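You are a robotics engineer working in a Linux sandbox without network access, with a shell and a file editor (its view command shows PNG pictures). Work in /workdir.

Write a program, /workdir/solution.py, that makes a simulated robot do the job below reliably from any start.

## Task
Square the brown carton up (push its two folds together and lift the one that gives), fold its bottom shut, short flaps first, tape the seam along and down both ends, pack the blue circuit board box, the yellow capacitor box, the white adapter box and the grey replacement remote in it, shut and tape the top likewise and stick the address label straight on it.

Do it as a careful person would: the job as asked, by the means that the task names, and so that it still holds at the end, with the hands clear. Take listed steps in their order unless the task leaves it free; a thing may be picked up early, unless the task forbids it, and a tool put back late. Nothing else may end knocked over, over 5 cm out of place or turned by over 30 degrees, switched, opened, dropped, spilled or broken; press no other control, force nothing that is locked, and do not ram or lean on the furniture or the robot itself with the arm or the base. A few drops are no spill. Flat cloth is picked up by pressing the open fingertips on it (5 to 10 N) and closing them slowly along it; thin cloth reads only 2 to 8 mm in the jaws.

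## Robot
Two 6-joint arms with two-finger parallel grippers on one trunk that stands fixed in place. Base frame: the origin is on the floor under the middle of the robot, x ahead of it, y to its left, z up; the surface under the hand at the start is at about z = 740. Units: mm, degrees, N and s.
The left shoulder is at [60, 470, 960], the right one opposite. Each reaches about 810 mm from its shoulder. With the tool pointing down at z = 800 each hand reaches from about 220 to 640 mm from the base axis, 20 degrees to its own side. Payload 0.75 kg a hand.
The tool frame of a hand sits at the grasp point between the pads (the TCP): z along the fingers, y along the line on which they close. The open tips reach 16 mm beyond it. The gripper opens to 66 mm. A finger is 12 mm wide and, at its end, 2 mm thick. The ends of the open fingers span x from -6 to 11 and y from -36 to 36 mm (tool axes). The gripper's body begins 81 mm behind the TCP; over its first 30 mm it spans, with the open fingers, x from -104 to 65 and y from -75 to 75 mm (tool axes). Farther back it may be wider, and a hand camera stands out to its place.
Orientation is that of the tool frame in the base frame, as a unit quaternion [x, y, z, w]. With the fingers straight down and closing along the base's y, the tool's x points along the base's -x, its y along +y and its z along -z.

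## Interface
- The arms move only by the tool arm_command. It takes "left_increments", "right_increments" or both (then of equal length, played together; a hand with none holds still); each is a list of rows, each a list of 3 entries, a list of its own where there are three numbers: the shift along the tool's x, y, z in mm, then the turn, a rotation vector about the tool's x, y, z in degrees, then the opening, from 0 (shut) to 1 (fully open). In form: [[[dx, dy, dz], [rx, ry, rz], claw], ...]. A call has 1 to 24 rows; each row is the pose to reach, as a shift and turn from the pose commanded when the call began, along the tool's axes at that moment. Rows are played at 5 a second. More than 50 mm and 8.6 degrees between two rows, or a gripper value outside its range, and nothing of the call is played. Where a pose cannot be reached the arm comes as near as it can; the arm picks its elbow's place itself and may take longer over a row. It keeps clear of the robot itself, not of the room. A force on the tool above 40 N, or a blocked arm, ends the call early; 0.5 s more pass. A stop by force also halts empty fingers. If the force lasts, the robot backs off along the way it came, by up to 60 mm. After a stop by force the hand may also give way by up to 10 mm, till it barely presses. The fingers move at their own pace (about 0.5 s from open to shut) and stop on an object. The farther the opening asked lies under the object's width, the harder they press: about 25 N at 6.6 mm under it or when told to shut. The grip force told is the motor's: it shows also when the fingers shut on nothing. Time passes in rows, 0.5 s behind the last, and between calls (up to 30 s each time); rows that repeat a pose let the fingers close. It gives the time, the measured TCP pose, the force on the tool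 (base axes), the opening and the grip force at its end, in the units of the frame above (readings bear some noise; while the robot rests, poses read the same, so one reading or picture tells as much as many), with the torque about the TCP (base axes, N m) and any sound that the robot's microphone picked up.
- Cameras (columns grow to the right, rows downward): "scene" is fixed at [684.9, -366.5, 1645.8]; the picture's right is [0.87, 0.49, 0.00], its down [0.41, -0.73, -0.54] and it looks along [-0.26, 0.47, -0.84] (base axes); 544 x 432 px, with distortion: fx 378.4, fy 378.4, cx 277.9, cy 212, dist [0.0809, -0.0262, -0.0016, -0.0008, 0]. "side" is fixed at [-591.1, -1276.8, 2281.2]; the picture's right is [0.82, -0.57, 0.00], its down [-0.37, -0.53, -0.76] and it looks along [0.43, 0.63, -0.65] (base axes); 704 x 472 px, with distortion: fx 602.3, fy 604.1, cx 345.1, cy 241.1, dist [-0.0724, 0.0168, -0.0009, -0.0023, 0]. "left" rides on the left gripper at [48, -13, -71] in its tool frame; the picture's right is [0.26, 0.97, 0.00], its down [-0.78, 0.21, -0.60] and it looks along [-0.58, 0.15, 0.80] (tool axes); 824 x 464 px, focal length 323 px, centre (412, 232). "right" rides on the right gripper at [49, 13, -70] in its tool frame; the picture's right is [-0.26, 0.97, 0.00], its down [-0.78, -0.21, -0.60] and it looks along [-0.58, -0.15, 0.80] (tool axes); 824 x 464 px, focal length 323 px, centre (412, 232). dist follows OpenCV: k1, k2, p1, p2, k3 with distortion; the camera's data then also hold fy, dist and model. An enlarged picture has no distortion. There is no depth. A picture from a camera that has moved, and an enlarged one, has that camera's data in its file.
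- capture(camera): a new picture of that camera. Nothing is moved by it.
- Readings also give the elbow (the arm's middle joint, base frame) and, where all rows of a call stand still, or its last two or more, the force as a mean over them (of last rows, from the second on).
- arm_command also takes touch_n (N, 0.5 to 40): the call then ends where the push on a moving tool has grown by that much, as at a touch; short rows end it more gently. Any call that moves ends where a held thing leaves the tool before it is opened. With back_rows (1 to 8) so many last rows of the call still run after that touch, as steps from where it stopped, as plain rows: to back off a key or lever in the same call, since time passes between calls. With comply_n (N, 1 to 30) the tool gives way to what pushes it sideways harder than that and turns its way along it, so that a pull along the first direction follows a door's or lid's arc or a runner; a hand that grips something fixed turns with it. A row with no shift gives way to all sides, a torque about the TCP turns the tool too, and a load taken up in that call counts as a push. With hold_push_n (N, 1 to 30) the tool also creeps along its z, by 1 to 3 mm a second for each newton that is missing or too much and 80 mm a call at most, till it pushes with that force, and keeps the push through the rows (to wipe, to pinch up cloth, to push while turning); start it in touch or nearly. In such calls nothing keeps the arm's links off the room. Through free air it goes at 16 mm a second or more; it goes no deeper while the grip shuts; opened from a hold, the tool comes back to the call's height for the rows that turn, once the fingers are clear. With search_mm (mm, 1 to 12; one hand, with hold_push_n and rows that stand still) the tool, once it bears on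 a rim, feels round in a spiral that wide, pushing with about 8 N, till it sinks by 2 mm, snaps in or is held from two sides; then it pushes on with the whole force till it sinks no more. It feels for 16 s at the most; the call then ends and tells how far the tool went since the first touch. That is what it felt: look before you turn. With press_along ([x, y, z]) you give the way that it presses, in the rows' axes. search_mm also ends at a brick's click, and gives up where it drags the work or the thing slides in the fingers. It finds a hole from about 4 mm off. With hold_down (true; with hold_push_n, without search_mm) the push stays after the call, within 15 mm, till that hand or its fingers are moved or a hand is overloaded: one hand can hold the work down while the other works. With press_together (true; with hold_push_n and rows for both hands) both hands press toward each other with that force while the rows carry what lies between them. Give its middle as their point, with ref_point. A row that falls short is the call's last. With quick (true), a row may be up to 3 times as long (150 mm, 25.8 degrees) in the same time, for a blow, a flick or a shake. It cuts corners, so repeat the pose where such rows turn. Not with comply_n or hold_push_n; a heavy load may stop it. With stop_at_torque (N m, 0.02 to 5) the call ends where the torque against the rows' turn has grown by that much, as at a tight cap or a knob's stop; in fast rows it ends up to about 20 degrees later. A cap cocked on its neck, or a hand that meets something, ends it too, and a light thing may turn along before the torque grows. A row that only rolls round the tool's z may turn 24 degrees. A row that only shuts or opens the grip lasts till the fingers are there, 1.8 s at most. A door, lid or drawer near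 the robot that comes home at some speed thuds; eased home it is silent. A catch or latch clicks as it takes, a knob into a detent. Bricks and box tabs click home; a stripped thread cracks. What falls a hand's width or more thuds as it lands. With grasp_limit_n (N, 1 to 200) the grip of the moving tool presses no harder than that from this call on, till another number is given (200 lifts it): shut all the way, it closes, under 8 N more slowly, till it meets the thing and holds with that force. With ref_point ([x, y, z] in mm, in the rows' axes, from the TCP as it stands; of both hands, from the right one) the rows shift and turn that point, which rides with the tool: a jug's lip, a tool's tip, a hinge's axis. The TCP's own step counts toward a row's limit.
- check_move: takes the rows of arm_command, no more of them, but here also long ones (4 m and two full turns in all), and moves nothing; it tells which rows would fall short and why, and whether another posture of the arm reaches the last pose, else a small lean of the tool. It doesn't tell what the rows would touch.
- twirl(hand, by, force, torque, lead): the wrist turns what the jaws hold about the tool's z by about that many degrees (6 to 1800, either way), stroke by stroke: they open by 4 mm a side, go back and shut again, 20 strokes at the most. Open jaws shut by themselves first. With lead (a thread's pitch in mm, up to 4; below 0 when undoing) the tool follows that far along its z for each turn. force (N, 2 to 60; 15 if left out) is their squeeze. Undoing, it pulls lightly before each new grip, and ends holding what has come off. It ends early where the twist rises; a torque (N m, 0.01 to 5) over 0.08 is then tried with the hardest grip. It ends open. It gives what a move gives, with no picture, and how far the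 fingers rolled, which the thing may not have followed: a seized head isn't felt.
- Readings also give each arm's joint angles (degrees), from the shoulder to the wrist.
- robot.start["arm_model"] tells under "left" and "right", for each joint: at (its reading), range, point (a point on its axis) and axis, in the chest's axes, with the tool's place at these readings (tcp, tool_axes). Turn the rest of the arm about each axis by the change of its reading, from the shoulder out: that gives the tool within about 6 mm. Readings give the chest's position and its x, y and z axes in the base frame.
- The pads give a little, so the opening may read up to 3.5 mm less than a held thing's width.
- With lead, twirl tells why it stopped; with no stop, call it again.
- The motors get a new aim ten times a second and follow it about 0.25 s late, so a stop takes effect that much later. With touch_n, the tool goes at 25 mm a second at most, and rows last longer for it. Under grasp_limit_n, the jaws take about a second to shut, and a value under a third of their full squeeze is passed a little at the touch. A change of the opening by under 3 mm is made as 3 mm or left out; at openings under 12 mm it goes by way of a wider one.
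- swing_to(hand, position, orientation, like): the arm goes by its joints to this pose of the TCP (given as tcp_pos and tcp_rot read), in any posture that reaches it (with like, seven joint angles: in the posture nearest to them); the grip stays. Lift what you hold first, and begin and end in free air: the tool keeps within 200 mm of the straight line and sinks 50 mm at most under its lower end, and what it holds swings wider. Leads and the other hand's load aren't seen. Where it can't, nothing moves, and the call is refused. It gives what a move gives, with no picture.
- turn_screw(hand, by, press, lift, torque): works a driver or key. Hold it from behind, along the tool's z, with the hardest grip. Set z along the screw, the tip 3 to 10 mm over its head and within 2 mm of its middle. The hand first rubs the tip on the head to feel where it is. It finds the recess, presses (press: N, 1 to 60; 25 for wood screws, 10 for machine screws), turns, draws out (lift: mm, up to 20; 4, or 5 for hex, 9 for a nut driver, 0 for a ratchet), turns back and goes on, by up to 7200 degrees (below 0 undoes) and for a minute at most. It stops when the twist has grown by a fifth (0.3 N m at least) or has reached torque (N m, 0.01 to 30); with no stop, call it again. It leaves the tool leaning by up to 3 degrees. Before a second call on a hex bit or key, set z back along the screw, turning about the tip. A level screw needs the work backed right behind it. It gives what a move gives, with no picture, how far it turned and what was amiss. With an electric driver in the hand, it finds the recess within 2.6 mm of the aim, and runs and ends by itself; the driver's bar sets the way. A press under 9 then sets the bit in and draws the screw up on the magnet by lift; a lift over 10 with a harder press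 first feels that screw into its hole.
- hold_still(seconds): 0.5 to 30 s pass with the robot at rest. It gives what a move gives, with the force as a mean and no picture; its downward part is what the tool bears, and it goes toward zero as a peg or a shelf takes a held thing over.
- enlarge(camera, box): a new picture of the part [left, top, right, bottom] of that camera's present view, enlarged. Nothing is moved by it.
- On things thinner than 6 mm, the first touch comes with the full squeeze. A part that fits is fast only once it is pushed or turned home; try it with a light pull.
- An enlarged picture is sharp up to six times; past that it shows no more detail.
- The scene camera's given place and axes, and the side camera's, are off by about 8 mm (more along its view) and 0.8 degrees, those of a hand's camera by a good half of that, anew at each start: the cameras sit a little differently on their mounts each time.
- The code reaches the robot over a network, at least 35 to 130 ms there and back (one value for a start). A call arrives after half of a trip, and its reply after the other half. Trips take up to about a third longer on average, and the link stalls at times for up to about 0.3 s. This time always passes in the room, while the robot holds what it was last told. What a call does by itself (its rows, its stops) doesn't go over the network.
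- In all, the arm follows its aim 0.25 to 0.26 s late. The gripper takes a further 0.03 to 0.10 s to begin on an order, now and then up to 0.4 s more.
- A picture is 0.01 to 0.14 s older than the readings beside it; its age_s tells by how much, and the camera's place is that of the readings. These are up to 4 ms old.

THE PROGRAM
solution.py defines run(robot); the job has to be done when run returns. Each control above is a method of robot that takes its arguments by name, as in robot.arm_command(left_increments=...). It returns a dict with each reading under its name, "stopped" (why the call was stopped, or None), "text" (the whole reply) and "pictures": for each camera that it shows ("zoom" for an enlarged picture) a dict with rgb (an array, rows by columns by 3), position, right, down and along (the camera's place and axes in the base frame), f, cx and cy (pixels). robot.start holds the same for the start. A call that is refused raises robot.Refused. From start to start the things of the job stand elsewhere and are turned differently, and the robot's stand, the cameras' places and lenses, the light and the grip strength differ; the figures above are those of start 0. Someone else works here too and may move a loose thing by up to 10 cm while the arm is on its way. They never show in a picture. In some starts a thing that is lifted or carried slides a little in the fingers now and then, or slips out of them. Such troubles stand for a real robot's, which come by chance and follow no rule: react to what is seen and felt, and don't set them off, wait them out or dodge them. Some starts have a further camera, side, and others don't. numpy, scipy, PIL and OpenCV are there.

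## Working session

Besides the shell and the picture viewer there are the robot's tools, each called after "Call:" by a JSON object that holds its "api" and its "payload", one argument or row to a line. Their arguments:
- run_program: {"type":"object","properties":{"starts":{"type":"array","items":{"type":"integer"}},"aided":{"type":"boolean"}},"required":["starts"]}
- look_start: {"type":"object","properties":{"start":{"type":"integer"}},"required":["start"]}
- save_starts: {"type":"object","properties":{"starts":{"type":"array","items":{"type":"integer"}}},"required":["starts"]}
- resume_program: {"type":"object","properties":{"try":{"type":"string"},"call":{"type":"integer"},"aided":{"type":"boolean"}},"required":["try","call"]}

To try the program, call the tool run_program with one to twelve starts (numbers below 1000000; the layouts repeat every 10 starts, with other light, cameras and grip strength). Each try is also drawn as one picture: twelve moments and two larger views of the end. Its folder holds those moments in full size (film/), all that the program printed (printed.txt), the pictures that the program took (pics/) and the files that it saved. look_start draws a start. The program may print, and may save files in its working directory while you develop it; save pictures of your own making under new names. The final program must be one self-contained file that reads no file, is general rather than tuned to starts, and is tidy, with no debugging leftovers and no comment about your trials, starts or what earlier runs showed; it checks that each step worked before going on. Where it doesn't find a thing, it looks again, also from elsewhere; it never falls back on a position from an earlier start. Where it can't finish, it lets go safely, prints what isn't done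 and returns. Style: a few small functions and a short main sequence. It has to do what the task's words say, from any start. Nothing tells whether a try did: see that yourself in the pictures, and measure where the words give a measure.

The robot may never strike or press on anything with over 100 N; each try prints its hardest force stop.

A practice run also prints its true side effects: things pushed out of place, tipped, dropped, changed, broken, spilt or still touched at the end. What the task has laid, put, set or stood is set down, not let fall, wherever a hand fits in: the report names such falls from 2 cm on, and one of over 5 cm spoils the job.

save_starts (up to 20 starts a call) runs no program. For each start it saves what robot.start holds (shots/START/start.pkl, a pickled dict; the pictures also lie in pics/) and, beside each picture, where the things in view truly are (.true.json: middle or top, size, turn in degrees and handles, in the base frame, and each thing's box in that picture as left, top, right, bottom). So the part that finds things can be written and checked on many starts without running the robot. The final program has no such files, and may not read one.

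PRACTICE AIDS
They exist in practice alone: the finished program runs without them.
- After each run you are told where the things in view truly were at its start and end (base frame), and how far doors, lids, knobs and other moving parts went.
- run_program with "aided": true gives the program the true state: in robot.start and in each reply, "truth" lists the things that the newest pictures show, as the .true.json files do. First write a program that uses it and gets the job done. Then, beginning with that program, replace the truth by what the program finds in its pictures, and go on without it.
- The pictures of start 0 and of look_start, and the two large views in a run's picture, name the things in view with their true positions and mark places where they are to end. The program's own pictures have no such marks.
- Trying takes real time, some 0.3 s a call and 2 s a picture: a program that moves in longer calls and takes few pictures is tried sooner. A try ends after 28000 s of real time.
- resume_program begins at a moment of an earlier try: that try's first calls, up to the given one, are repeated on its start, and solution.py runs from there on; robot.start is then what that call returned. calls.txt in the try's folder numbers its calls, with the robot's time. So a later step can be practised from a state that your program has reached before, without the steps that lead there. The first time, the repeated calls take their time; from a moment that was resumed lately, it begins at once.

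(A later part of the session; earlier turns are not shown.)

```bash
cd /workdir/dev; cat src/5_carton.py
```

```text
# ---------------------------------------------------------------- squaring the carton

OPEN, SHUT, SPLAYED = (0,) * 4, (90,) * 4, (-30, -30, -45, -45)
FLAT_PLACE, SQUARE_PLACE = vec(440, 125), vec(440, 35)
WORK_PLACE, PACK_PLACE, LABEL_PLACE = vec(402, -62, -25), vec(388, 26, -20), vec(450, 125, 0)    # x, y and heading
ON_LEGS, UPRIGHT = TABLE + 177, TABLE + 102                                                      # heights of the rim


def see_lying(bot, shear, doubt, height_doubt=1):
    """The middle of the wall that the carton lies on, the direction of its left fold, its opening and its seen height."""
    def shape(v):
        C = turn(Z * (v[3] - 180)) @ turn(X * 90)
        return carton_shape(v[:3] + C @ heading(v[4]) * 75 + Z * 2.5, C, v[4], OPEN, OPEN)
    for _ in tries('the carton is not seen lying on the table', 2):
        views = views_of(bot, vec(440, 80, 790), 280)
        v, quality = cover(views, shape, [(440, 130, TABLE, 90, shear)], (40, 50, height_doubt, 12, doubt))
        seen('lying', v, quality, views, shape(v))
        if quality > 0.6:
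            return vec(v[0], v[1], TABLE), heading(v[3]), v[4], v[2]
        rest(bot)


def lay_out_flat(bot):
    """Slide the flat carton under the left fingertips to where both its folds are free."""
    for _ in tries('the flat carton does not slide', 4):
        c, u = see_lying(bot, 2, 0.5)[:2]
        if norm(c[:2] - FLAT_PLACE) < 22:
            return c, u
        first, last = (tips(vec(*point, TABLE + 12), leaning(-u, 10), 1, -Z * 9) for point in (c[:2], FLAT_PLACE))
        bot.travel('left', lifted(first, 20))
        bot.settle('left')
        bot.go('left', first, step=6)
        bot.go('left', last, step=15)
        bot.go('left', lifted(last, 5), lifted(last, 60))
        rest(bot)


def edges(point, toward, lean, push=None):
    """Open fingertips whose heels are level with a point and whose leading edges are over it."""
    R = leaning(toward, lean)
    return tips(point + Z * 12 * sin(lean) + R[:, 0] * 6, R, 0.8, push)


def fold_stop(c, u, shear, force=0, down=0):
    """The left fingertips on the table with their edges in the left fold, leaning as far as the wall needs."""
    return edges(c + u * 107 + Z * 1.5 * (down == 0), -u, max(17, shear - 43), -u * force - Z * down)


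def open_carton(bot):
    """Push the two folds together and lift the right one, which gives."""
    def lifter(shear, force, down=0):
        below = np.interp(shear, (20, 60), (0, 9))
        fold = c - u * (107 + 150 * cos(shear)) + Z * (150 * sin(shear) - 5 - below)
        return edges(fold, u, lean, u * force - Z * down)

    def raising(*angles):
        forces = np.interp(angles, (7, 10, 20, 45), (14, 19, 14, 8))
        bot.both(*[(fold_stop(c, u, a, force, 4), lifter(a, force)) for a, force in zip(angles, forces)], step=6)

    for k in tries('the flat carton does not open', 6):
        if see_lying(bot, 15, 20)[2] > 15:
            return
        (c, u), lean = lay_out_flat(bot), (32, 6)[k % 2]
        right, c = lifter(2, 0, 3), c + u * 11
        left, right = fold_stop(c, u, 2, 0, 6), right._replace(p=right.p - u * 12)
        bot.travel('left', lifted(left, 20))
        bot.travel('right', lifted(right, 20))
        bot.settle('left', 'right')
        bot.both((left, right), (left, lifter(2, 1, 3)), (fold_stop(c, u, 2, 13, 5), lifter(2, 13, 2)), step=4)
        probe('push')
        raising(7, 8, 10, 10, 20, 30, 42)
        probe('lift')
        gives = norm(np.subtract(*[p + R @ (-6, 0, TIP) for p, R in map(bot.pose, SHOULDER)])) < 358
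        if gives:
            raising(*range(48, 85, 6))
            probe('up')
        bot.go('right', *[lifted(lifter(a, 0), 0) for a in (range(80, 29, -10) if gives else (20, 4))], step=15)
        left, right = bot.arm['left'].p, bot.arm['right'].p
        bot.both((Way(left + u * 10 + Z * 15), Way(right - u * 30 + Z * 10)), (Way(left + u * 20 + Z * 150), Way(right - u * 70 + Z * 120)))
        rest(bot)


def fork(c, u, shear, force=0, down=0, bite=20, back=0):
    """The open right jaws astride the raised fold, one fingertip on the wall below it; at a bite of 36 the other is on top."""
    z, up, wall = u * cos(55) - Z * sin(55), u * sin(55) + Z * cos(55), Z * sin(shear) - u * cos(shear)
    fold, slope = c - u * 112 + Z * 2 + wall * 150, max(shear, 55)
    lower = fold + (u * cos(slope) - Z * sin(slope)) * bite / sin(max(shear, 90))
    push = (u * sin(shear) + Z * cos(shear)) * force - wall * down
    return tips(lower + up * JAWS / 2 - z * back, frame(z, np.cross(up, z)), 1, push)


def square_carton(bot):
    """The walls spring back, so they are held well past square until they stay square."""
    for _ in tries('the carton does not stay square', 5):
        c, u, shear, _ = see_lying(bot, 60, 25)
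        if shear > 86:
            return c, u, shear
        left, right = fold_stop(c + u * 14, u, shear), fork(c - u * 15, u, shear)
        bot.travel('right', fork(c - u * 15, u, shear, back=70))
        bot.travel('left', lifted(left, 25))
        bot.settle('left', 'right')
        bot.both((left, right), (fold_stop(c, u, shear), fork(c, u, shear)), step=8)
        c, u = vec(*SQUARE_PLACE, TABLE), Y
        bot.both((fold_stop(c, u, shear + 5, 3), fork(c, u, shear + 5, 3)), step=12, swing=3)
        bot.both(*[(fold_stop(c, u, a, force), fork(c, u, a, force, force * 0.8))
                   for a in np.linspace(shear + 5, 88, 14) for force in [min(10, (a - shear) / 3)]])
        probe('88')
        bot.go('right', fork(c, u, 88, 10, 18, 36), step=5)
        probe('90')
        bot.shift('left', u * 20 + Z * 8, u * 120 + Z * 150)
        bot.go('right', *[fork(c, u, a, 9, np.interp(a, (100, 135), (18, 10)), 36) for a in range(93, 136, 3)])
        probe('135')
        bot.wait(75)
        bot.go('right', *[fork(c, u, a, bite=36) for a in range(130, 79, -5)], fork(c, u, 80, back=60))
        rest(bot)


class Box:
    """The standing carton: x runs to its far end, y to its left side, and heights count from the rim."""

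    def __init__(self, place, rim, flaps=None, quality=None):
        self.place, self.rim, self.flaps, self.quality = place, rim, flaps, quality
        self.axes = turn(Z * place[2])
        self.x, self.y = self.axes.T[:2]

    def at(self, x, y, z):
        return vec(*self.place[:2], self.rim) + self.axes @ (x, y, z)

    def poke(self, x, y, z, toward, lean, claw=0, push=None):
        return tips(self.at(x, y, z), leaning(heading(self.place[2] + toward), lean), claw, push)

    def flap(self, k, angle, radius, off, aside=0):
        """A point off the outer face of a flap, and the direction from there into the flap."""
        out = (X, -X, Y, -Y)[k]
        along, face = Z * cos(angle) - out * sin(angle), out * cos(angle) + Z * sin(angle)
        point = (out * 110 if k < 2 else out * 75 + Z * 4) + along * radius + face * off + np.cross(Z, out) * aside
        return point, -self.axes @ face


def fit_box(bot, flaps):
    """The standing carton about where it was left, with the angles of its upper flaps and the quality of the fit."""
    def shape(v):
        return carton_shape(vec(v[0], v[1], bot.rim - HEIGHT / 2), turn(Z * v[2]), v[3], v[4:], OPEN if bot.rim == ON_LEGS else SHUT)
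    views = views_of(bot, vec(*bot.place[:2], bot.rim - 30), 240)
    v, quality = cover(views, shape, [(*bot.place, 90, *flaps)], (30, 30, 10, 3, 15, 15, 15, 15))
    seen('box', v, quality, views, shape(v))
    return Box(v[:3], bot.rim, v[4:], quality)


def see_box(bot, flaps):
    for _ in tries('the carton is not seen standing', 2):
        rest(bot)
        box = fit_box(bot, flaps)
        if box.quality > 0.6:
            bot.place = box.place
            return box


def tip_up(bot):
    """Pinch the upper bottom flap and tip the carton onto its top flaps; it sags, so the hand turns on past upright."""
    def holding(share, angle, height, back=0):
        place = start + (WORK_PLACE + (*heading(WORK_PLACE[2] + 90)[:2] * 76, 0) - start) * share
        C = turn(Z * place[2]) @ turn(X * (90 - angle))
        return Way(vec(*place[:2], TABLE + height) + C @ ((-55, 0, 48) - pinch[:, 2] * back), C @ pinch)

    pinch = frame(X * sin(35) - Z * cos(35), -X)
    for _ in tries('the carton cannot be pinched'):
        c, u, shear = square_carton(bot)
        start = vec(*(c - u * 152 * cos(shear) + np.cross(Z, u) * 50)[:2], azimuth(-u))
        bot.travel('left', holding(0, 0, 173, 80)._replace(claw=1))
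        bot.settle('left')
        bot.go('left', holding(0, 0, 153, 60), holding(0, 0, 153), Way(claw=0), Way(), Way(), Way(), step=15)
        probe('pinch')
        if bot.width('left') > 0.8:
            break
        bot.go('left', Way(claw=1), Way(), holding(0, 0, 173, 80))
    bot.go('left', *[holding(angle / 120, angle, min(153 + angle * 2, 243)) for angle in range(10, 121, 10)], step=20, swing=4)
    probe('hang')
    bot.go('left', holding(1, 120, 186), holding(1, 90, 184), step=10, swing=3)
    probe('level')
    bot.go('left', holding(1, 90, 176), Way(claw=0.8), Way(), Way(), step=4)
    bot.go('left', holding(1, 90, 200, 80))
    rest(bot)


def stand_up(bot):
    for _ in tries('the carton does not stand', 4):
        if fit_box(bot, OPEN).quality > 0.87:
            return
        tip_up(bot)


# ---------------------------------------------------------------- flaps

def splay(bot, box, flaps, hands, to):
    """Bend two facing flaps outward, out of the hands' way; hands are each one's lean, its heading and its roll."""
    def at(angle, force=0, height=0):
        ways = []
        for k, (lean, toward, roll) in zip(flaps, hands):
            point, inward = box.flap(k, -angle, 52, np.interp(angle, (0, 60), (-16, -5)))
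            R = box.axes @ frame(leaning(heading(toward), lean)[:, 2], heading(roll))
            ways.append(tips(box.at(*point) + Z * height, R, 0, -inward * force))
        return ways
    start = min(-8, -max(box.flaps[list(flaps)]))
    for side, way in zip(SHOULDER, at(start, 0, 50)):
        bot.travel(side, way, box.rim + 115)
    bot.both(*[at(angle, np.interp(angle, (0, 50), (0, 6))) for angle in np.linspace(start, to, 11)], step=12)
    probe('splay')
    bot.both(at(to * 0.7, 0, 5), at(to * 0.45, 0, 15), at(to * 0.45, 0, 90))


def open_top(bot):
    box = put_box(bot, PACK_PLACE, (0, 0, -15, -15))
    for _ in tries('the top flaps do not stay open', 5):
        if max(box.flaps[2:]) > -25:
            splay(bot, box, (2, 3), ((38, -35, -110), (15, 90, 120)), 100)
        elif max(box.flaps[:2]) > -12:
            splay(bot, box, (1, 0), ((15, -55, 180), (33, 65, -135)), 70)
        else:
            return
        box = see_box(bot, (-15, -15, -40, -40))


def fold_ends(bot):
    """Press both short flaps in past square, as far as there is room, and keep them there until they take a set."""
    def at(angle, off=6, height=0, force=0):
        (near, inward), (far, inward2) = (box.flap(k, angle, 49, off, aside) for k, aside in ((1, 27), (0, 36)))
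        lean = np.interp(angle - height, (20, 85), (38, 20))
        return box.poke(*near + Z * height, -55, 23, push=inward * force), box.poke(*far + Z * height, 100, lean, push=inward2 * force)
    flaps, to = (OPEN, 145) if bot.rim == ON_LEGS else (SPLAYED, 120)
    box = put_box(bot, WORK_PLACE, flaps)
    start = min(*box.flaps[:2], 0) - 5
    for side, way in zip(SHOULDER, at(start, 32, 40)):
        bot.travel(side, way, box.rim + 105)
    bot.settle('left', 'right')
    bot.both(at(start, 32), *[at(angle, force=np.interp(angle - start, (20, 70), (0, 7))) for angle in np.linspace(start, to, 16)], step=12)
    probe('ends')
    folded = all(bot.pose(side)[0][2] < way.p[2] for side, way in zip(SHOULDER, at(102)))
    bot.wait(90 if folded else 0)
    bot.both(at(100, 11), at(70, 16), at(45, 21), at(45, 21, 55))
    if not folded:
        raise Trouble('a short flap has jammed')


def press_sides(bot, box, wedged):
    """Press both long flaps shut until they take a set; False if they jam.

    Where the short flaps still stand too high, the right jaws wedge them down until the left flap is over them.
    """
    def wedge(z, claw, push=None):
        return box.poke(0, -0.3 * z, z, 90, 25, claw, push)

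    def at(k, angle, off=6, height=0, force=0, down=0):
        point, inward = box.flap(k, angle, 48, off)
        lean = 58 if wedged and k == 2 else 48
        return box.poke(*point + Z * height, -65 if k == 2 else 125, lean, push=inward * force - Z * down)

    def sweep(k, first, last, down=0):
        return [at(k, angle, force=np.interp(angle - starts[k - 2], (10, 70), (0, 9)), down=np.interp(angle, (20, 60), (0, down)))
                for angle in np.linspace(first, last, 14)]

    starts = box.flaps[2:] - 8
    bot.travel('left', at(2, starts[0], 30, 30), box.rim + 105)
    bot.travel('right', wedge(60, 0.6) if wedged else at(3, starts[1], 30, 30), box.rim + 105)
    bot.settle('left', 'right')
    if wedged:
        bot.go('right', wedge(12, 0.6), Way(claw=1), Way(), step=10)
        bot.go('right', wedge(-22, 1, -Z * 6), step=4)
        probe('wedge')
        bot.both((at(2, starts[0], 25), Way()), *[(way, Way(push=-way.push * (1, 1, 0) - Z * 6)) for way in sweep(2, starts[0], 68, 5)], step=10)
        probe('l68')
        bot.go('right', wedge(-22, 0.3), Way(), wedge(90, 0.3), step=15)
        bot.go('left', *sweep(2, 68, 90, 5)[::3], step=10)
        bot.go('right', Way(bot.arm['right'].p - box.y * 120 + Z * 30, claw=0), at(3, starts[1], 35, 50), at(3, starts[1], 25))
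        bot.go('right', *sweep(3, starts[1], 90, 3), step=10)
    else:
        bot.both((at(2, starts[0], 25), at(3, starts[1], 25)), *zip(sweep(2, starts[0], 90, 3), sweep(3, starts[1], 90, 3)), step=10)
    probe('both')
    folded = all(bot.pose(side)[0][2] < at(k, 70).p[2] for side, k in zip(SHOULDER, (2, 3)))
    bot.wait(30 if folded else 0)
    bot.both((at(2, 60, 16), at(3, 60, 16)), (at(2, 30, 40, 70), at(3, 30, 40, 70)))
    return folded


def fold_sides(bot):
    for k in tries('a long flap has jammed', 2):
        box = put_box(bot, WORK_PLACE, (88, 88, 0, 0) if bot.rim == ON_LEGS else (70, 70, -40, -40))
        if press_sides(bot, box, k > 0 or bot.rim == UPRIGHT):
            return


# ---------------------------------------------------------------- carrying

def clamp(box, z, roll, pitch, gap=0, force=0):
    """Both hands' open fingertips on the long walls, rolled about the line between them."""
    return [tips(box.at(0, side * (78 + gap), z), box.axes @ turn(Y * (roll + 20 * (side < 0))) @ frame(-side * Y, Z)
                 @ turn(-Y * pitch * np.sign(cos(roll))), 1, -side * box.y * force) for side in (1, -1)]


def close_in(bot, box, z, roll):
    for side, way in zip(SHOULDER, clamp(box, z + 40, roll, 15, 70)):
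        bot.travel(side, way)
    bot.both(clamp(box, z, roll, 15, 50), clamp(box, z, roll, 15, 12))
    bot.settle('left', 'right')
    bot.both(clamp(box, z, roll, 15, 0, 12), step=4)


def draw_back(bot, box):
    bot.both(clamp(box, -42, -180, 15, 15), step=5)
    bot.both(clamp(box, -22, -180, 15, 80))


def turn_over(bot):
    if bot.rim == UPRIGHT:
        return
    box = put_box(bot, WORK_PLACE, SHUT)
    close_in(bot, box, -61, 0)
    bot.both(clamp(box, 4, 0, 15, 0, 12), step=10)
    bot.both(*[clamp(Box(box.place + (PACK_PLACE - box.place) * k, box.rim), 4, -180 * k, 15 * abs(1 - 2 * k), 0, 12)
               for k in np.linspace(0, 1, 13)])
    probe('over')
    box, bot.place, bot.rim = Box(PACK_PLACE, UPRIGHT), PACK_PLACE, UPRIGHT
    bot.both(clamp(box, -20, -180, 15, 0, 12), step=15)
    bot.both(clamp(box, -42, -180, 15, 0, 12), step=4)
    draw_back(bot, box)


def put_box(bot, place, flaps):
    """The carton as it is seen to stand, after carrying it to its place if it was off."""
    for _ in tries('the carton cannot be carried to its place', 4):
        box = see_box(bot, flaps)
        if norm(box.place[:2] - place[:2]) < 18 and abs(box.place[2] - place[2]) < 6:
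            return box
        close_in(bot, box, -42, -180)
        goal, z, bot.place = Box(place, bot.rim), -32 if bot.rim == ON_LEGS else -42, place
        bot.both(*[clamp(*at, -180, 15, 0, 12) for at in ((box, z), (goal, z), (goal, -42))], step=8, swing=3)
        draw_back(bot, goal)
```

```bash
cd /workdir/dev; cat src/6_tape.py src/7_pack.py src/8_main.py; cat x2.py; cat mk2.py lg.py
```

```text
# ---------------------------------------------------------------- taping

def roller(bot, box, x, z, lean, forth=0, down=0, aside=0):
    """The way that has the gun's roller at a place by the seam, pushing there."""
    G, push = box.axes @ np.column_stack([-Z, X, -Y]) @ turn(Z * lean), box.axes @ (forth, 0, -down)
    moment = np.cross(bot.grip[0], push @ G) - np.cross((85, 17, 0), GUN_WEIGHT * Z @ G)
    rocked = turn(-Z * np.clip(0.5 + ROCKING * moment[2], -7, 7)) @ bot.grip[1]
    return gun_way((bot.grip[0], rocked), box.at(x, aside, z + 6), G, push)


def lay_tape(bot, box):
    """Roll the tape up the far end, along the seam and down the near end, and cut it."""
    def roll(*stations):
        bot.go('right', *[roller(bot, box, *station) for station in stations], step=4, swing=2.5)

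    bot.go('right', roller(bot, box, 140, 40, 14, aside=-80), roller(bot, box, 145, -20, 14), step=20)
    feel_gun(bot)
    bot.go('right', roller(bot, box, 140, -52, 12), step=10)
    bot.settle('right')
    probe('near')
    roll((124, -52, 12), (124, -52, 12, -6), (124, -25, 13, -6, -3), (124, -2, 22, -6, -3))
    probe('far')
    roll((121, 15, 25, -3, -3), (110, 17, 28, -1), (108, 12, 28, 0, 10), (42, 12, 28, -1, 11))
    probe('along')
    feel_gun(bot)
    bot.shift('left', Z * 30, Z * 70 + box.y * 120)
    roll((-25, 12, 35, -1, 11))
    bot.go('left', box.poke(30, 78, 38, -65, 45), box.poke(30, 48, 23, -65, 45))
    bot.go('left', box.poke(30, 48, 8, -65, 45, push=-Z * 15), step=5)
    roll((-102, 12, 50, -1, 9), (-108, 15, 53, -1, 2), (-135, 14, 55))
    feel_gun(bot)
    roll((-135, -16, 55))
    bot.settle('right')
    probe('edge')
    roll((-123, -17, 55))
    probe('touch')
    roll((-123, -18, 55, 6))
    probe('press')
    roll((-123, -46, 55, 6))
    probe('down')
    roll((-130, -48, 40, 3), (-134, -50, 16, 3))
    probe('cut')
    roll((-148, -45, 14))
    bot.go('right', roller(bot, box, -200, -10, 35, aside=-170))
    bot.shift('left', Z * 50)


def shows_tape(view, box, start, direction, length):
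    """Whether the face of the carton is redder in its middle than at both sides, nearly all along a stretch."""
    red = view.sample(view.colours(), grid(start - box.y * 60, box.y, direction * 2, 121, length // 2))[..., 1]
    note('tape', np.percentile(red[:, 48:73].mean(1) - np.c_[red[:, :18], red[:, -18:]].mean(1), (0, 15, 50, 100)) * 100)
    seen('tape', (0,), 0, [view], {0: [grid(start - box.y * 60, box.y * 120, direction * length, 2, 2).reshape(-1, 3)]})
    return np.mean(red[:, 48:73].mean(1) - np.c_[red[:, :18], red[:, -18:]].mean(1) > 0.025) > 0.85


def is_taped(bot):
    """Look at the seam from above, and at each end from beside it."""
    box = see_box(bot, SHUT)
    found = [shows_tape(bot.look('scene', box.at(0, 0, 0), 140), box, box.at(-100, 0, 4), box.x, 200)]
    for side, end in zip(SHOULDER, (-1, 1)):
        wall = box.at(112 * end, 0, -14)
        bot.travel(side, watching(box.at(180 * end, -90 * end, 45), wall))
        found.append(shows_tape(bot.look(side, wall, 90), box, wall, -Z, 20))
    rest(bot)
    return all(found)


def tape(bot):
    """The left fingers hold both long flaps down, astride the seam, while the right hand works the gun."""
    box = put_box(bot, WORK_PLACE, (88, 88, 55, 55))
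    bot.travel('left', box.poke(-75, 0, 100, 0, 40, 0.7), box.rim + 115)
    bot.settle('left')
    bot.go('left', box.poke(-75, 0, 60, 0, 40, 0.7), box.poke(-75, 0, 13, 0, 40, 0.7, -Z * 20), step=6)
    probe('straddle')
    fetch_gun(bot)
    lay_tape(bot, box)
    park_gun(bot)
    if not is_taped(bot):
        raise Trouble('the tape is not seen all along the seam and down both ends')


# ---------------------------------------------------------------- packing

BENCH = {'left': [(450, 470), (560, 470), (340, 470), (450, 300), (450, 130)],
         'right': [(470, -290), (560, -290), (360, -290), (450, -150)]}
WALL = 615
FINGERS = box((-12, 0, 14), (-58, 58), [-40])    # their outer faces, where they pass the feeder's top
BODY = vec((-104, 0, -97), (65, 0, -76), (0, -75, -90), (0, 75, -90))


def see_thing(bot, thing, p, radius):
    """Look for a thing about a place; the label's print is not to be taken for that of a box."""
    view, label = bot.look(thing.side, p, 80 + radius), None
    if thing in (BLUE_BOX, YELLOW_BOX, WHITE_BOX) or len(thing.marks) == 1:
        label = bot.feeder[0] + box((-62, 62), (-43, 43), [0]) @ bot.feeder[1].T
    return find(view, thing, p, radius, label) if view else (p, 0, 0)


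def sightings(bot, *things):
    """Look over the bench from one place after another, and yield what seems to lie where, and how it is turned."""
    side = things[0].side
    for kinds, spot in itertools.product((things[:1], things), BENCH[side]):
        bot.travel(side, watching(vec(spot[0] - 130, spot[1] * 0.9, 1030), vec(*spot, things[0].top)))
        for thing in kinds:
            p, angle, likeness = see_thing(bot, thing, vec(*spot, thing.top), 200)
            if likeness > 0.4:
                yield thing, p, angle
    raise Trouble(f'the {things[0].name} is nowhere to be had')


def tumbled(thing):
    """A thing as it may lie after a fall: on its back or on its side, with no print on top."""
    length, width, colour = thing.marks[0][2:]
    return thing._replace(marks=thing.marks[:1]), thing._replace(top=TABLE + width, marks=[(0, 0, length, thing.top - TABLE, colour)])


def see_feeder(bot):
    for _, p, _ in sightings(bot, LABEL):
        bot.travel('left', watching(p + (-130, -20, 170), p), 960)
        p, angle, likeness = see_thing(bot, LABEL, p, 60)
        if likeness > 0.6:
            bot.feeder = vec(*p[:2], LABEL.top), frame(Z, heading(angle) * np.sign(cos(angle)))
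            return bot.feeder


def bite(thing):
    return min(15, thing.top - TABLE - 6)


def clearance(bot, way):
    """How far the open fingers stay from the label and its feeder, and the hand's body from the wall at the bench's end."""
    fingers, body = (way.p + part @ way.R.T for part in (FINGERS, BODY))
    spots = (fingers - bot.feeder[0]) @ bot.feeder[1][:, :2]
    gaps = [(abs(spots - middle) - half).max(1).min() for middle, half in (((0, 0), (57, 38)), ((26, 0), (59, 60)))]
    return min(*gaps, WALL - body[:, 1].max())


def grasping(bot, thing, p, angle):
    """The jaws across a thing, leaning no more than it takes to keep clear; the hand's bulk is away from the wall."""
    along = heading(angle) * -np.sign(cos(angle + 60 * (thing.side == 'left')))
    ways = [tips(vec(p[0], p[1], thing.top - bite(thing)), frame(-Z, along) @ turn(X * lean), 1) for lean in (0, -6, 6, -12, 12, -18, 18)]
    return max(ways, key=lambda way: min(clearance(bot, way), 6))


def holds(bot, thing):
    return abs(bot.width(thing.side) - thing.marks[0][3] + 1) < 5


def pick(bot, wanted):
    """Come down on a thing in stages, looking anew at each, and lift it; returns it as it lay."""
    side = wanted.side
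    for thing, p, angle in sightings(bot, wanted, *tumbled(wanted)):
        for height in (150, 70, 70, 70):
            way = backed(grasping(bot, thing, p, angle), height)
            bot.travel(side, Way(way.p + way.R[:, 0] * (20 + height / 8), way.R, 1), 850)
            before, (p, angle, likeness) = p, see_thing(bot, thing, vec(*p[:2], thing.top), 110)
            if likeness < 0.5:
                break
            if height < 100 and norm(p[:2] - before[:2]) < 12:
                way = grasping(bot, thing, p, angle)
                bot.travel(side, backed(way, 70), 0)
                bot.settle(side)
                bot.go(side, way, step=10)
                bot.grasp(side)
                probe('grasp', thing.name[:4])
                taken = holds(bot, thing)
                bot.arm[side].source = way if taken else None
                bot.grasp(side, 0 if taken else 1)
                bot.go(side, backed(way, 80)._replace(claw=None), step=12)
                if taken:
                    return thing
                break


def set_down(bot, side, way, above):
    """Lower what is held until it stands or is at the way, let go and back off; tells how far it stopped above."""
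    for height in (*range(above, 0, -15), -2):
        bot.go(side, lifted(way, height)._replace(claw=0), step=5)
        if bot.pose(side)[0][2] > way.p[2] + height + 7:
            break
    probe('down', 'box', 'remote')
    short = bot.pose(side)[0][2] - way.p[2]
    bot.grasp(side, min(1, (bot.width(side) + 8) / JAWS))
    bot.arm[side].source = None
    bot.shift(side, -way.R[:, 2] * 20, -way.R[:, 2] * 20 + Z * 50, step=12)
    return short


def pack(bot, thing, x, floor, lean):
    """Set a thing down in the carton, crosswise from the left hand or lengthwise from the right.

    The hand leans by the given turn, so that its outer finger clears the wall.
    """
    box = put_box(bot, PACK_PLACE, SPLAYED)
    thing = pick(bot, thing)
    side, tilt = thing.side, norm(lean)
    R = box.axes @ turn(lean) @ frame(-Z, Y if side == 'left' else -X)
    hand, axes = bot.pose(side)
    p, _, likeness = see_thing(bot, thing, hand + axes[:, 2] * (TIP - bite(thing)), 25)
    slid = np.clip((p - hand) @ axes[:, 0], -20, 20) * (likeness > 0.55)
    height = floor + (thing.top - TABLE - bite(thing)) * cos(tilt) + thing.marks[0][3] / 2 * sin(tilt)
    way = tips(box.at(x, -10 * (side == 'right'), height + TABLE - UPRIGHT) - R[:, 0] * slid, R)
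    bot.travel(side, lifted(way, 116 - floor), 960)
    bot.settle(side)
    if not holds(bot, thing):
        raise Trouble(f'the {thing.name} has left the hand')
    short = set_down(bot, side, way, 105 - floor)
    note('short', short)
    rest(bot)


# ---------------------------------------------------------------- label

STUCK_LABEL = LABEL._replace(top=UPRIGHT + 6, marks=[(0, 0, 120, 82, (0, 0.3, 0.4))] + LABEL.marks)
LABEL_ASIDE = -30


def pinching(point, toward, pitch, claw=None):
    return tips(point, frame(toward * cos(pitch) - Z * sin(pitch), np.cross(Z, toward)), claw)


def take_label(bot):
    """Pinch the end that stands out from the feeder and draw the label off; tells how far the hand is turned against it.

    The hand never points straight away from its shoulder, for there its wrist cannot follow.
    """
    p, axes = see_feeder(bot)
    along, end = axes[:, 0], p - axes[:, 0] * 57
    off = azimuth(along) - azimuth(end - SHOULDER['left'])
    askew = np.copysign(max(0, 12 - abs(off)), off)
    toward = heading(azimuth(along) + askew)
    bot.travel('left', pinching(end - along * 30 + Z * 20, toward, 35, 0.6), 880)
    bot.settle('left')
    bot.go('left', pinching(end + along * 14, toward, 35), step=8)
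    bot.grasp('left')
    probe('pinch', 'label')
    bot.go('left', pinching(end - along * 20 + Z * 10, toward, 30), step=5)
    bot.go('left', pinching(end - along * 100 + Z * 60, toward, 30), pinching(end - along * 100 + Z * 150, toward, 20), step=10)
    probe('off', 'label')
    return askew


def stick_label(bot):
    """Lay the label lengthwise on one flap, hold it down with the right hand while the left lets go, and press it on."""
    for _ in tries('the label does not get onto the carton'):
        box = put_box(bot, LABEL_PLACE, SHUT)
        toward = heading(box.place[2] + take_label(bot))
        ways = [pinching(box.at(-38, LABEL_ASIDE, 6 + z), toward, pitch) for z, pitch in ((110, 20), (50, 17), (30, 20), (15, 25), (6, 30))]
        bot.travel('left', ways[0], 960)
        bot.settle('left')
        bot.go('left', *ways[1:], step=6)
        probe('laid', 'label')
        view = bot.look('scene', box.at(0, 0, 6), 120)
        find(view, STUCK_LABEL, box.at(0, LABEL_ASIDE, 6), 40)
        bot.travel('right', box.poke(15, LABEL_ASIDE, 45, 70, 55), 960)
        bot.settle('right')
        bot.go('right', box.poke(15, LABEL_ASIDE, 8, 70, 55, push=-Z * 9), step=5)
        bot.grasp('left', 0.2)
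        bot.shift('left', Z * 3 - box.x * 35, step=4)
        probe('out', 'label')
        bot.shift('left', Z * 80 - box.x * 40)
        bot.shift('right', Z * 40)
        rest(bot, 'right')
        bot.travel('left', box.poke(48, LABEL_ASIDE, 40, 0, 25, 0.7), 930)
        bot.settle('left')
        for x in range(48, -49, -24):
            above = box.poke(x, LABEL_ASIDE, 20, 0, 25, 0.7)
            bot.go('left', above, box.poke(x, LABEL_ASIDE, 8, 0, 25, 0.7, -Z * 10), Way(), Way(), above, step=8)
        bot.travel('left', watching(box.at(-110, 40, 190), box.at(0, LABEL_ASIDE, 0)))
        p, angle, likeness = see_thing(bot, STUCK_LABEL, box.at(0, LABEL_ASIDE, 6), 60)
        rest(bot)
        if likeness > 0.5:
            if abs(sin(angle - box.place[2])) > sin(8):
                raise Trouble('the label sits askew')
            return


# ---------------------------------------------------------------- the job

STEPS = [
    ('calibrate arms and cameras', calibrate),
    ('clear the tape gun away', clear_gun_away),
    ('open the carton', open_carton),
    ('square the carton', square_carton),
    ('stand it bottom up', stand_up),
    ('fold the short bottom flaps', fold_ends),
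    ('fold the long bottom flaps', fold_sides),
    ('tape the bottom', tape),
    ('turn the carton over', turn_over),
    ('spread the top flaps', open_top),
    ('find the label feeder', see_feeder),
    ('pack the blue box', pack, BLUE_BOX, 0, 8, 0 * Y),
    ('pack the yellow box', pack, YELLOW_BOX, 69, 8, -20 * Y),
    ('pack the white box', pack, WHITE_BOX, -69, 8, 20 * Y),
    ('pack the remote', pack, REMOTE, 0, 41, 8 * X),
    ('fold the short top flaps', fold_ends),
    ('fold the long top flaps', fold_sides),
    ('tape the top', tape),
    ('put the tape gun back', return_gun),
    ('stick the label on', stick_label)]


def withdraw(bot):
    """After a mishap, put back what is still held and get both hands clear."""
    for side, arm in reversed(bot.arm.items()):
        arm.restart(bot.angles(side), arm.sent)
        held = bot.width(side) > 12
        if side == 'right' and bot.grip and held:
            bot.shift(side, Z * 80, step=15)
            park_gun(bot)
        elif arm.source and held:
            bot.travel(side, backed(arm.source, 80)._replace(claw=0))
            set_down(bot, side, arm.source, 30)
        else:
            if side == 'right' and bot.grip:
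                bot.gun = bot.grip = None
            arm.source, arm.weight, arm.lever = None, 0, 0 * Z
            bot.grasp(side, max(arm.claw, 0.3))
            bot.shift(side, Z * 10 - arm.R[:, 2] * 30, step=10)
    rest(bot)


def attempt(bot, step, *details):
    """Do a step, starting it afresh after each mishap; tells whether it is done."""
    for _ in range(4):
        try:
            step(bot, *details)
            return True
        except (Trouble, bot.robot.Refused) as trouble:
            print(f'{step.__name__}: {trouble}')
        for _ in range(3):
            with contextlib.suppress(Trouble, bot.robot.Refused):
                withdraw(bot)
                break
    return False


def run(robot):
    bot = Bot(robot)
    for n, (_, *step) in enumerate(STEPS):
        if not attempt(bot, *step):
            print('Not done:', ', '.join(words for words, *_ in STEPS[n:]))
            return
    print('The carton is packed, taped and labelled.')
STAGES = [s[1:] for s in STEPS]
HEAR = True
#!/usr/bin/env python3
"""mk2.py exp.py [run_dir_prefix:stage ...]: src/*.py + dbg.py + exp.py -> solution.py (with the states to resume from)"""
import sys, pickle, glob, py_compile, os
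os.chdir('/workdir/dev')
src = ''.join(open(f).read() for f in sorted(glob.glob('src/*.py'))) + open('dbg.py').read() + open(sys.argv[1]).read() + open('fakes.py').read()
R = {}
for a in sys.argv[2:]:
    pre, stage = a.split(':')
    for d in sorted(glob.glob(f'/workdir/runs/{pre}*')):
        for k, n, state in pickle.load(open(d + '/marks.pkl', 'rb')):
            if k == int(stage):
                st = pickle.loads(state)[2]; R[round(st['reply']['time_s'], 1)] = state; print('resume', os.path.basename(d), 'call', n, 'stage', k)
src = src.replace('RESUME = None', 'RESUME = ' + repr(R))
open('../solution.py', 'w').write(src); py_compile.compile('../solution.py', doraise=True)
#!/usr/bin/env python3
"""lg.py RUNPREFIX from_stage [to_stage]: print log parts"""
import sys, glob
lo = int(sys.argv[2]); hi = int(sys.argv[3]) if len(sys.argv) > 3 else 99
for d in sorted(glob.glob(f'/workdir/runs/{sys.argv[1]}*')):
    print('==', d.split('/')[-1]); k = 0
    for l in open(d + '/log.txt'):
        if l.startswith('-- '): k = int(l.split()[1])
        if lo <= k <= hi: print(' '.join(l.split()).replace('[ ', '[').replace('the force on the tool passed its limit', '').replace('(the readings are from after the stop)', '')[:170])
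```

```bash
cd /workdir/dev; ./lg.py 068_start4 2 | cut -c1-220 | head -150
```

```text
== 068_start4
-- 2 open_carton
8 218s lying [347.3 216. 739.2 95.3 -1.2] q0.95 3 | w2
9 218s lying [347.1 213.7 738.1 95.2 1.1] q0.95 3 | w2
10 236s lying [422.8 144.6 737.8 87.5 1.2] q0.94 3 | c[422 151 742]y-93t0 w2
11 252s lying [441.4 126.5 737.8 85.5 1.3] q0.94 3 | c[439 133 742]y-94t0 w2
12 270s push l:e[-7 -1 -7]F[-1 11 4]w53 r:e[-3 3 -2]F[-7 -14 6]w53 w2
13 275s lift l:e[-9 -10 -6]F[1 0 2]w53 r:e[-4 4 0]F[0 -1 -5]w53 w2
14 280s up l:e[-3 -8 0]F[2 -1 2]w53 r:e[-3 4 3]F[-8 -10 -1]w53 w2
15 294s lying [436.6 117.3 739. 87.1 -1. ] q0.94 3 | c[434 121 742]y-93t0 w2
16 294s lying [435.7 115.3 737.7 86.9 1.2] q0.94 3 | c[434 121 742]y-93t0
17 315s push l:e[-5 -1 -6]F[0 12 4]w53 r:e[-5 0 -3]F[-10 -19 3]w53 w2
18 320s lift l:e[-8 -9 -5]F[-3 1 1]w53 r:e[-7 7 2]F[-7 -8 0]w53 w2
19 325s up l:e[-4 -8 0]F[-1 -1 2]w53 r:e[-8 6 1]F[-11 -15 -3]w53 w2
20 339s lying [434.8 107.6 739.1 86.3 -0.7] q0.94 3 | c[432 112 742]y-94t0 w2
21 339s lying [433.8 107.2 737.7 86. 1.3] q0.94 3 | c[432 112 742]y-94t0
22 360s push l:e[-4 -1 -5]F[-4 12 6]w53 r:e[-1 5 0]F[-8 -14 5]w53 w2
23 365s lift l:e[-6 -10 -4]F[2 -1 1]w53 r:e[-3 6 1]F[-1 0 -6]w53 w2
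24 370s up l:e[-2 -7 -1]F[2 -1 2]w53 r:e[-2 6 4]F[-8 -8 -1]w53 w2
25 384s lying [428.7 102.5 739. 87.2 -0.7] q0.94 3 | c[426 107 742]y-93t0 w2
26 384s lying [427.6 100.5 737.6 87.2 1.3] q0.94 3 | c[426 107 742]y-93t0
27 401s lying [438.1 122.9 737.9 87.7 1.2] q0.94 3 | c[437 129 742]y-92t0 w2
28 421s push l:e[-5 2 -6]F[-6 12 3]w53 r:e[-2 3 -2]F[-7 -18 2]w53 w2
29 425s lift l:e[-6 -8 -5]F[1 -1 0]w53 r:e[-5 10 3]F[-9 -9 -1]w53 w2
30 430s up l:e[-3 -5 -1]F[3 -1 2]w53 r:e[-7 9 2]F[-9 -12 -2]w53 w2
31 445s lying [433.9 115.6 738.7 88.9 -0.6] q0.94 3 | c[431 121 742]y-91t0 w2
32 445s lying [433.4 114.6 737.7 88.6 1.2] q0.94 3 | c[431 121 742]y-91t0
33 466s push l:e[-2 -2 -5]F[0 9 5]w53 r:e[-1 9 2]F[-7 -10 4]w53 w2
34 471s lift l:e[-1 -7 -4]F[0 -1 1]w53 r:e[-5 10 2]F[-1 -1 -5]w53 w2
35 476s up l:e[0 -7 0]F[2 -2 2]w53 r:e[-6 7 5]F[-8 -8 0]w53 w2
36 490s lying [430. 113. 738.7 89.2 -0.7] q0.94 3 | c[428 117 742]y-91t0 w2
37 490s lying [429.9 111.8 737.9 88.7 1.1] q0.94 3 | c[428 117 742]y-91t0
38 511s push l:e[-4 2 -6]F[-2 13 4]w53 r:e[-1 2 -3]F[-6 -17 1]w53 w2
39 516s lift l:e[-5 -7 -4]F[0 -1 0]w53 r:e[-4 11 3]F[-8 -9 0]w53 w2
40 520s up l:e[-3 -6 0]F[3 -1 2]w53 r:e[-6 8 2]F[-12 -15 -3]w53 w2
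RAISE the flat carton does not open ['_run_module_as_main', '_run_code', 'open_carton', 'tries']
open_carton: the flat carton does not open
WITHDRAW 535.0
41 535s mishap l:e[-2 0 6]F[4 -1 1]w66 blue c[347 505 753]y112.0t0 yellow[499 377 755]y68.0t0 white [491 510 757]y-87.0t0 grey r[446 -279 749]y-151.0t0 addres[638 473 815
42 545s lying [427.7 108.8 738.9 89.5 -0.8] q0.94 3 | c[425 114 742]y-91t0
43 545s lying [427. 107. 737.6 89.3 1.3] q0.94 3 | c[425 114 742]y-91t0
44 564s lying [438.8 123.2 737.8 88.6 1.3] q0.94 3 | c[436 129 742]y-91t0 w2
45 583s push l:e[-7 -3 -5]F[-4 11 5]w53 r:e[-2 5 1]F[-8 -13 4]w53 w2
46 588s lift l:e[-8 -12 -3]F[-2 1 2]w53 r:e[-5 10 2]F[-1 -1 -6]w53 w2
47 593s up l:e[-3 -9 1]F[2 -1 2]w53 r:e[-6 8 6]F[-9 -9 -1]w53 w2
48 607s lying [436.3 121. 739. 89.3 -0.9] q0.94 3 | c[434 126 742]y-91t0 w2
49 607s lying [436.2 119.7 737.7 88.9 1.3] q0.94 3 | c[434 126 742]y-91t0
50 628s push l:e[-3 -2 -4]F[-3 11 4]w53 r:e[-2 3 -2]F[-8 -18 2]w53 w2
51 632s lift l:e[-5 -11 -2]F[-1 0 1]w53 r:e[-6 11 1]F[-9 -9 0]w53 w2
52 637s up l:e[-1 -8 2]F[3 -1 3]w53 r:e[-7 8 2]F[-12 -15 -3]w53 w2
53 652s lying [430.5 122.1 738.9 90. -0.8] q0.94 3 | c[428 127 742]y-90t0 w2
54 652s lying [430.8 120.4 737.6 89.6 1.4] q0.94 3 | c[428 127 742]y-90t0
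55 672s push l:e[-6 0 -6]F[-1 10 3]w53 r:e[-3 6 0]F[-5 -12 5]w53 w2
56 677s lift l:e[-9 -6 -5]F[-2 1 0]w53 r:e[-6 9 2]F[-2 -2 -6]w53 w2
57 682s up l:e[-5 -6 -1]F[-1 1 4]w53 r:e[-7 8 5]F[-9 -10 -1]w53 w2
58 696s lying [427.7 118.4 738.8 89.3 -1.1] q0.93 3 | c[425 123 742]y-91t0 w2
59 696s lying [427.4 116.5 737.8 88.8 1.2] q0.94 3 | c[425 123 742]y-91t0
60 717s push l:e[-4 1 -6]F[0 12 5]w53 r:e[0 1 -2]F[-5 -16 2]w53 w2
61 722s lift l:e[-5 -11 -4]F[1 -1 1]w53 r:e[-5 11 4]F[-8 -9 -1]w53 w2
62 726s up l:e[-2 -8 -1]F[3 -2 3]w53 r:e[-6 8 3]F[-11 -14 -3]w53 w2
63 741s lying [428.2 114.7 738.9 88.3 -0.8] q0.94 3 | c[426 120 742]y-92t0 w2
64 741s lying [427.9 113.5 737.6 88.1 1.2] q0.94 3 | c[426 120 742]y-92t0
65 762s push l:e[-4 -3 -4]F[-2 8 4]w53 r:e[-4 6 1]F[-8 -12 5]w53 w2
66 766s lift l:e[-2 -8 -3]F[-1 -1 0]w53 r:e[-7 9 2]F[0 -1 -5]w53 w2
67 771s up l:e[0 -8 1]F[2 -1 2]w53 r:e[-8 7 5]F[-8 -9 0]w53 w2
68 786s lying [426.7 116.2 738.7 88.6 -0.9] q0.94 3 | c[424 121 742]y-91t0 w2
69 786s lying [425.8 115.7 737.9 88.4 1.2] q0.93 3 | c[424 121 742]y-91t0
70 808s push l:e[-5 -2 -4]F[-5 10 5]w53 r:e[-5 4 -1]F[-7 -14 2]w53 w2
71 812s lift l:e[-3 -9 -2]F[-1 -1 1]w53 r:e[-7 7 2]F[-8 -8 -2]w53 w2
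72 817s up l:e[-1 -7 0]F[0 0 2]w53 r:e[-8 6 2]F[-11 -14 -3]w53 w2
RAISE the flat carton does not open ['_run_module_as_main', '_run_code', 'open_carton', 'tries']
open_carton: the flat carton does not open
WITHDRAW 831.7
73 832s mishap l:e[-1 1 4]F[5 -1 2]w66 blue c[347 505 753]y112.0t0 yellow[499 377 755]y68.0t0 white [491 510 757]y-87.0t0 grey r[446 -279 749]y-151.0t0 addres[638 473 815
74 842s lying [421.3 121.6 739. 88.7 -0.9] q0.94 3 | c[419 126 742]y-91t0
75 842s lying [421.2 120. 737.6 88.5 1.2] q0.94 3 | c[419 126 742]y-91t0
76 862s push l:e[-7 -2 -4]F[-4 10 5]w53 r:e[-1 7 0]F[-8 -15 6]w53 w2
77 867s lift l:e[-7 -10 -2]F[0 -1 0]w53 r:e[-4 9 1]F[0 -1 -5]w53 w2
78 872s up l:e[-5 -7 0]F[0 1 2]w53 r:e[-6 9 3]F[-8 -8 0]w53 w2
79 887s lying [417.9 121.3 738.8 89.2 -0.8] q0.94 3 | c[416 126 742]y-91t0 w2
80 887s lying [418.1 119.9 737.5 88.8 1.2] q0.94 3 | c[416 126 742]y-91t0
81 904s lying [435.2 125. 738. 82.3 1.3] q0.94 3 | c[433 131 742]y-97t0 w2
82 923s push l:e[-4 0 -7]F[1 13 1]w53 r:e[-2 1 -2]F[-9 -19 2]w53 w2
83 928s lift l:e[-8 -12 -6]F[-5 2 1]w53 r:e[-5 9 4]F[-7 -10 0]w53 w2
84 933s up l:e[-4 -10 -2]F[0 0 2]w53 r:e[-6 7 3]F[-11 -16 -2]w53 w2
85 948s lying [429.3 112.4 738.7 83.5 -0.5] q0.94 3 | c[427 117 742]y-96t0 w2
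86 948s lying [429.2 111.6 737.8 83.2 1.2] q0.94 3 | c[427 117 742]y-96t0
87 968s push l:e[-5 0 -6]F[1 10 7]w53 r:e[-1 4 -1]F[-8 -14 5]w53 w2
88 973s lift l:e[-8 -9 -5]F[-4 1 1]w53 r:e[-2 8 3]F[-2 0 -5]w53 w2
89 978s up l:e[-3 -9 0]F[2 -2 2]w53 r:e[-3 7 6]F[-7 -9 0]w53 w2
90 992s lying [424.2 104.3 739. 83.7 -0.5] q0.94 3 | c[422 109 742]y-96t0 w2
91 992s lying [423.8 103.5 737.7 83.7 1.3] q0.94 3 | c[422 109 742]y-96t0
92 1011s lying [436.8 120.1 737.8 83.2 1.4] q0.94 3 | c[435 126 742]y-96t0 w2
93 1031s push l:e[-9 -11 -4]F[-2 3 2]w53 r:e[-4 14 6]F[-5 -5 2]w53 w2
94 1036s lift l:e[-7 -11 -3]F[-3 2 1]w53 r:e[-4 9 6]F[-8 -9 -1]w53 w2
95 1041s up l:e[-5 -10 0]F[2 -1 2]w53 r:e[-6 6 7]F[-11 -15 -3]w53 w2
96 1055s lying [432.6 115.4 739. 84.1 -0.9] q0.93 3 | c[430 120 742]y-96t0 w2
97 1055s lying [432.2 114.5 737.7 84. 1.2] q0.94 3 | c[430 120 742]y-96t0
98 1075s push l:e[-3 -3 -5]F[-4 10 5]w53 r:e[-2 1 -2]F[-5 -14 5]w53 w2
99 1080s lift l:e[-5 -11 -3]F[-2 0 1]w53 r:e[-3 5 -2]F[-1 -1 -5]w53 w2
100 1085s up l:e[-2 -9 0]F[2 -1 1]w53 r:e[-3 4 1]F[-8 -9 -2]w53 w2
101 1099s lying [428. 111.6 739. 84.9 -0.7] q0.94 3 | c[425 116 742]y-95t0 w2
102 1099s lying [428. 109.9 737.9 84.4 1.4] q0.94 3 | c[425 116 742]y-95t0
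103 1119s push l:e[-5 0 -7]F[-3 16 2]w53 r:e[-1 1 -3]F[-5 -18 3]w53 w2
104 1124s lift l:e[-4 0 -6]F[2 9 0]w53 r:e[4 1 4]F[-9 -16 4]w53 c[428 124 742]y-95t0 w44
105 1129s up l:e[-2 -5 -3]F[2 3 1]w53 r:e[0 3 6]F[-9 -16 1]w52 c[427 118 746]y-96t2 w90
RAISE the flat carton does not open ['_run_module_as_main', '_run_code', 'open_carton', 'tries']
open_carton: the flat carton does not open
WITHDRAW 1144.1
106 1144s mishap l:e[-1 -1 4]F[5 -2 1]w66 c[427 120 742]y-95t0 blue c[347 505 753]y112.0t0 yellow[499 377 755]y68.0t0 white [491 510 757]y-87.0t0 grey r[446 -279 749]y-15
107 1154s lying [431.4 114.5 738.7 84. 29.4] q0.94 3 | c[427 120 742]y-95t0 w31
-- 3 square_carton
108 1154s lying [431.4 115. 738.4 84.1 29.4] q0.94 3 | c[427 120 742]y-95t0 w31
109 1182s 88 l:e[1 -8 2]F[2 2 2]w53 r:e[-8 5 -8]F[-7 -9 1]w66 c[432 25 753]y-91t6 w93
110 1183s 90 l:e[0 -8 2]F[2 2 1]w53 r:e[-12 7 -11]F[4 0 12]w66 c[430 23 742]y-92t0 w101
111 1189s 135 l:e[2 -1 1]F[-1 0 -5]w53 r:e[-1 -6 -7]F[-8 -11 15]w65 c[436 32 742]y-92t0 w135
112 1283s lying [443.5 41.4 737.3 87.1 90.2] q0.94 3 | c[439 46 742]y-91t0 w93
-- 4 stand_up
113 1283s box [431.2 51.2 -5.2 91.2 47.6 3.5 79.1 82.7] q0.85 3 | c[439 46 742]y-91t0 w93
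114 1283s lying [443.4 41.5 737.1 87.3 90. ] q0.94 3 | c[439 46 742]y-91t0 w93
115 1303s pinch l:e[0 3 -3]F[-2 4 3]w2 c[437 49 744]y-91t1 w92
116 1311s hang l:e[-2 2 -7]F[6 -8 1]w2 c[361 -130 1005]y-25t116 w91
117 1315s level l:e[-2 3 -5]F[-4 10 -3]w2 c[366 -119 869]y-23t87 w90
118 1326s box [398.5 -53.2 -23.4 89.7 7. 16.1 5.3 21.6] q0.93 3 | c[364 -117 866]y-23t90 w89
-- 5 fold_ends
119 1326s box [398.6 -53.4 -23.6 89.8 6.9 15.4 5.5 21.4] q0.93 3 | c[364 -117 866]y-23t90 w89
120 1350s ends l:e[-2 -1 0]F[10 -12 1]w0 r:e[-1 -4 -2]F[-12 -6 2]w0 c[366 -121 866]y-22t90 lb138 rb131 w89
-- 6 fold_sides
121 1458s box [398.3 -55.9 -21.8 88.7 87.8 88.6 4.5 20.9] q0.92 3 | c[364 -120 866]y-22t90 lb83 rb90 w87
122 1476s both l:e[-2 0 -11]F[4 -3 10]w0 r:e[-2 -1 -9]F[5 1 10]w0 c[367 -118 866]y-23t90 fb84 bb90 lb90 w90 rb90
-- 7 tape
123 1519s box [400.1 -54.6 -22.5 91. 90.1 96.7 63.6 64.4] q0.94 3 | c[367 -118 866]y-23t90 fb53 bb53 lb88 w89 rb88
124 1534s straddle l:e[-1 5 -14]F[0 -3 19]w45 c[367 -118 866]y-23t90 lb90 w89 bb90 fb90 rb90
125 1544s gun [18.1 -182.1 884. 21.7] q0.88 1 | red ta[17 -181 862]y22.0t0
126 1552s lift l:e[-1 5 -14]F[0 -1 18]w45 ROLLER[-163 -206 -36] lean88 tilt89 yaw146 c[367 -118 866]y-23t90 lb90 w89 red ta[16 -181 890]y22.0t1 bb90 fb90 rb90
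127 1561s held [-195.3 34.5 -1. -1.2 -0.1 -0.2] q0.96 1 | red ta[326 -367 1055]y-114.0t50
128 1566s held [-194.4 34.1 -1.1 -0.4 0.8 -0.4] q0.99 1 | red ta[544 -115 1078]y-8.0t94
129 1570s near l:e[-1 5 -14]F[0 -1 18]w45 r:e[0 0 -1]F[-11 -8 -8]w22 ROLLER[141 1 -43] lean13 tilt-1 yaw0 c[367 -118 866]y-23t90 lb90 w89 bb90 fb90 rb90
TXT 1574.9 heard: rip, rip, rip
130 1576s far l:e[0 6 -14]F[0 0 17]w46 r:e[-10 11 5]F[10 8 3]w22 ROLLER[82 12 7] lean14 tilt-3 yaw-1 c[367 -118 866]y-23t90 lb90 w89 bb90 fb90 rb90
TXT 1581.1 heard: rip, rip
TXT 1583.0 heard: rip
131 1583s along l:e[0 6 -14]F[0 2 17]w46 r:e[-1 1 -10]F[6 6 5]w22 ROLLER[24 -5 7] lean23 tilt-0 yaw0 c[367 -118 866]y-23t90 lb90 w89 bb90 fb90 rb90
132 1583s held [-194. 34.3 -2. 1.1 1.3 0.2] q0.98 1 | red ta[407 -59 1080]y-22.0t90
TXT 1591.5 heard: rip, rip, rip, rip
TXT 1601.4 heard: rip, rip, rip
133 1606s held [-195.3 33.3 -1.7 0.3 0.9 0.6] q0.99 1 | red ta[186 31 1074]y-21.0t90
134 1610s edge l:e[-2 3 -10]F[0 0 13]w0 r:e[-1 1 -5]F[0 0 -9]w22 ROLLER[-129 -5 -6] lean58 tilt0 yaw1 c[367 -119 866]y-23t90 bb90 w89 rb90 fb90 lb90
135 1612s touch l:e[-2 3 -10]F[0 -1 13]w0 r:e[-6 1 -2]F[-6 11 -3]w22 ROLLER[-126 -4 -7] lean57 tilt0 yaw2 c[367 -119 866]y-23t90 bb90 w89 rb90 fb90 lb90
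TXT 1613.0 heard: rip
```

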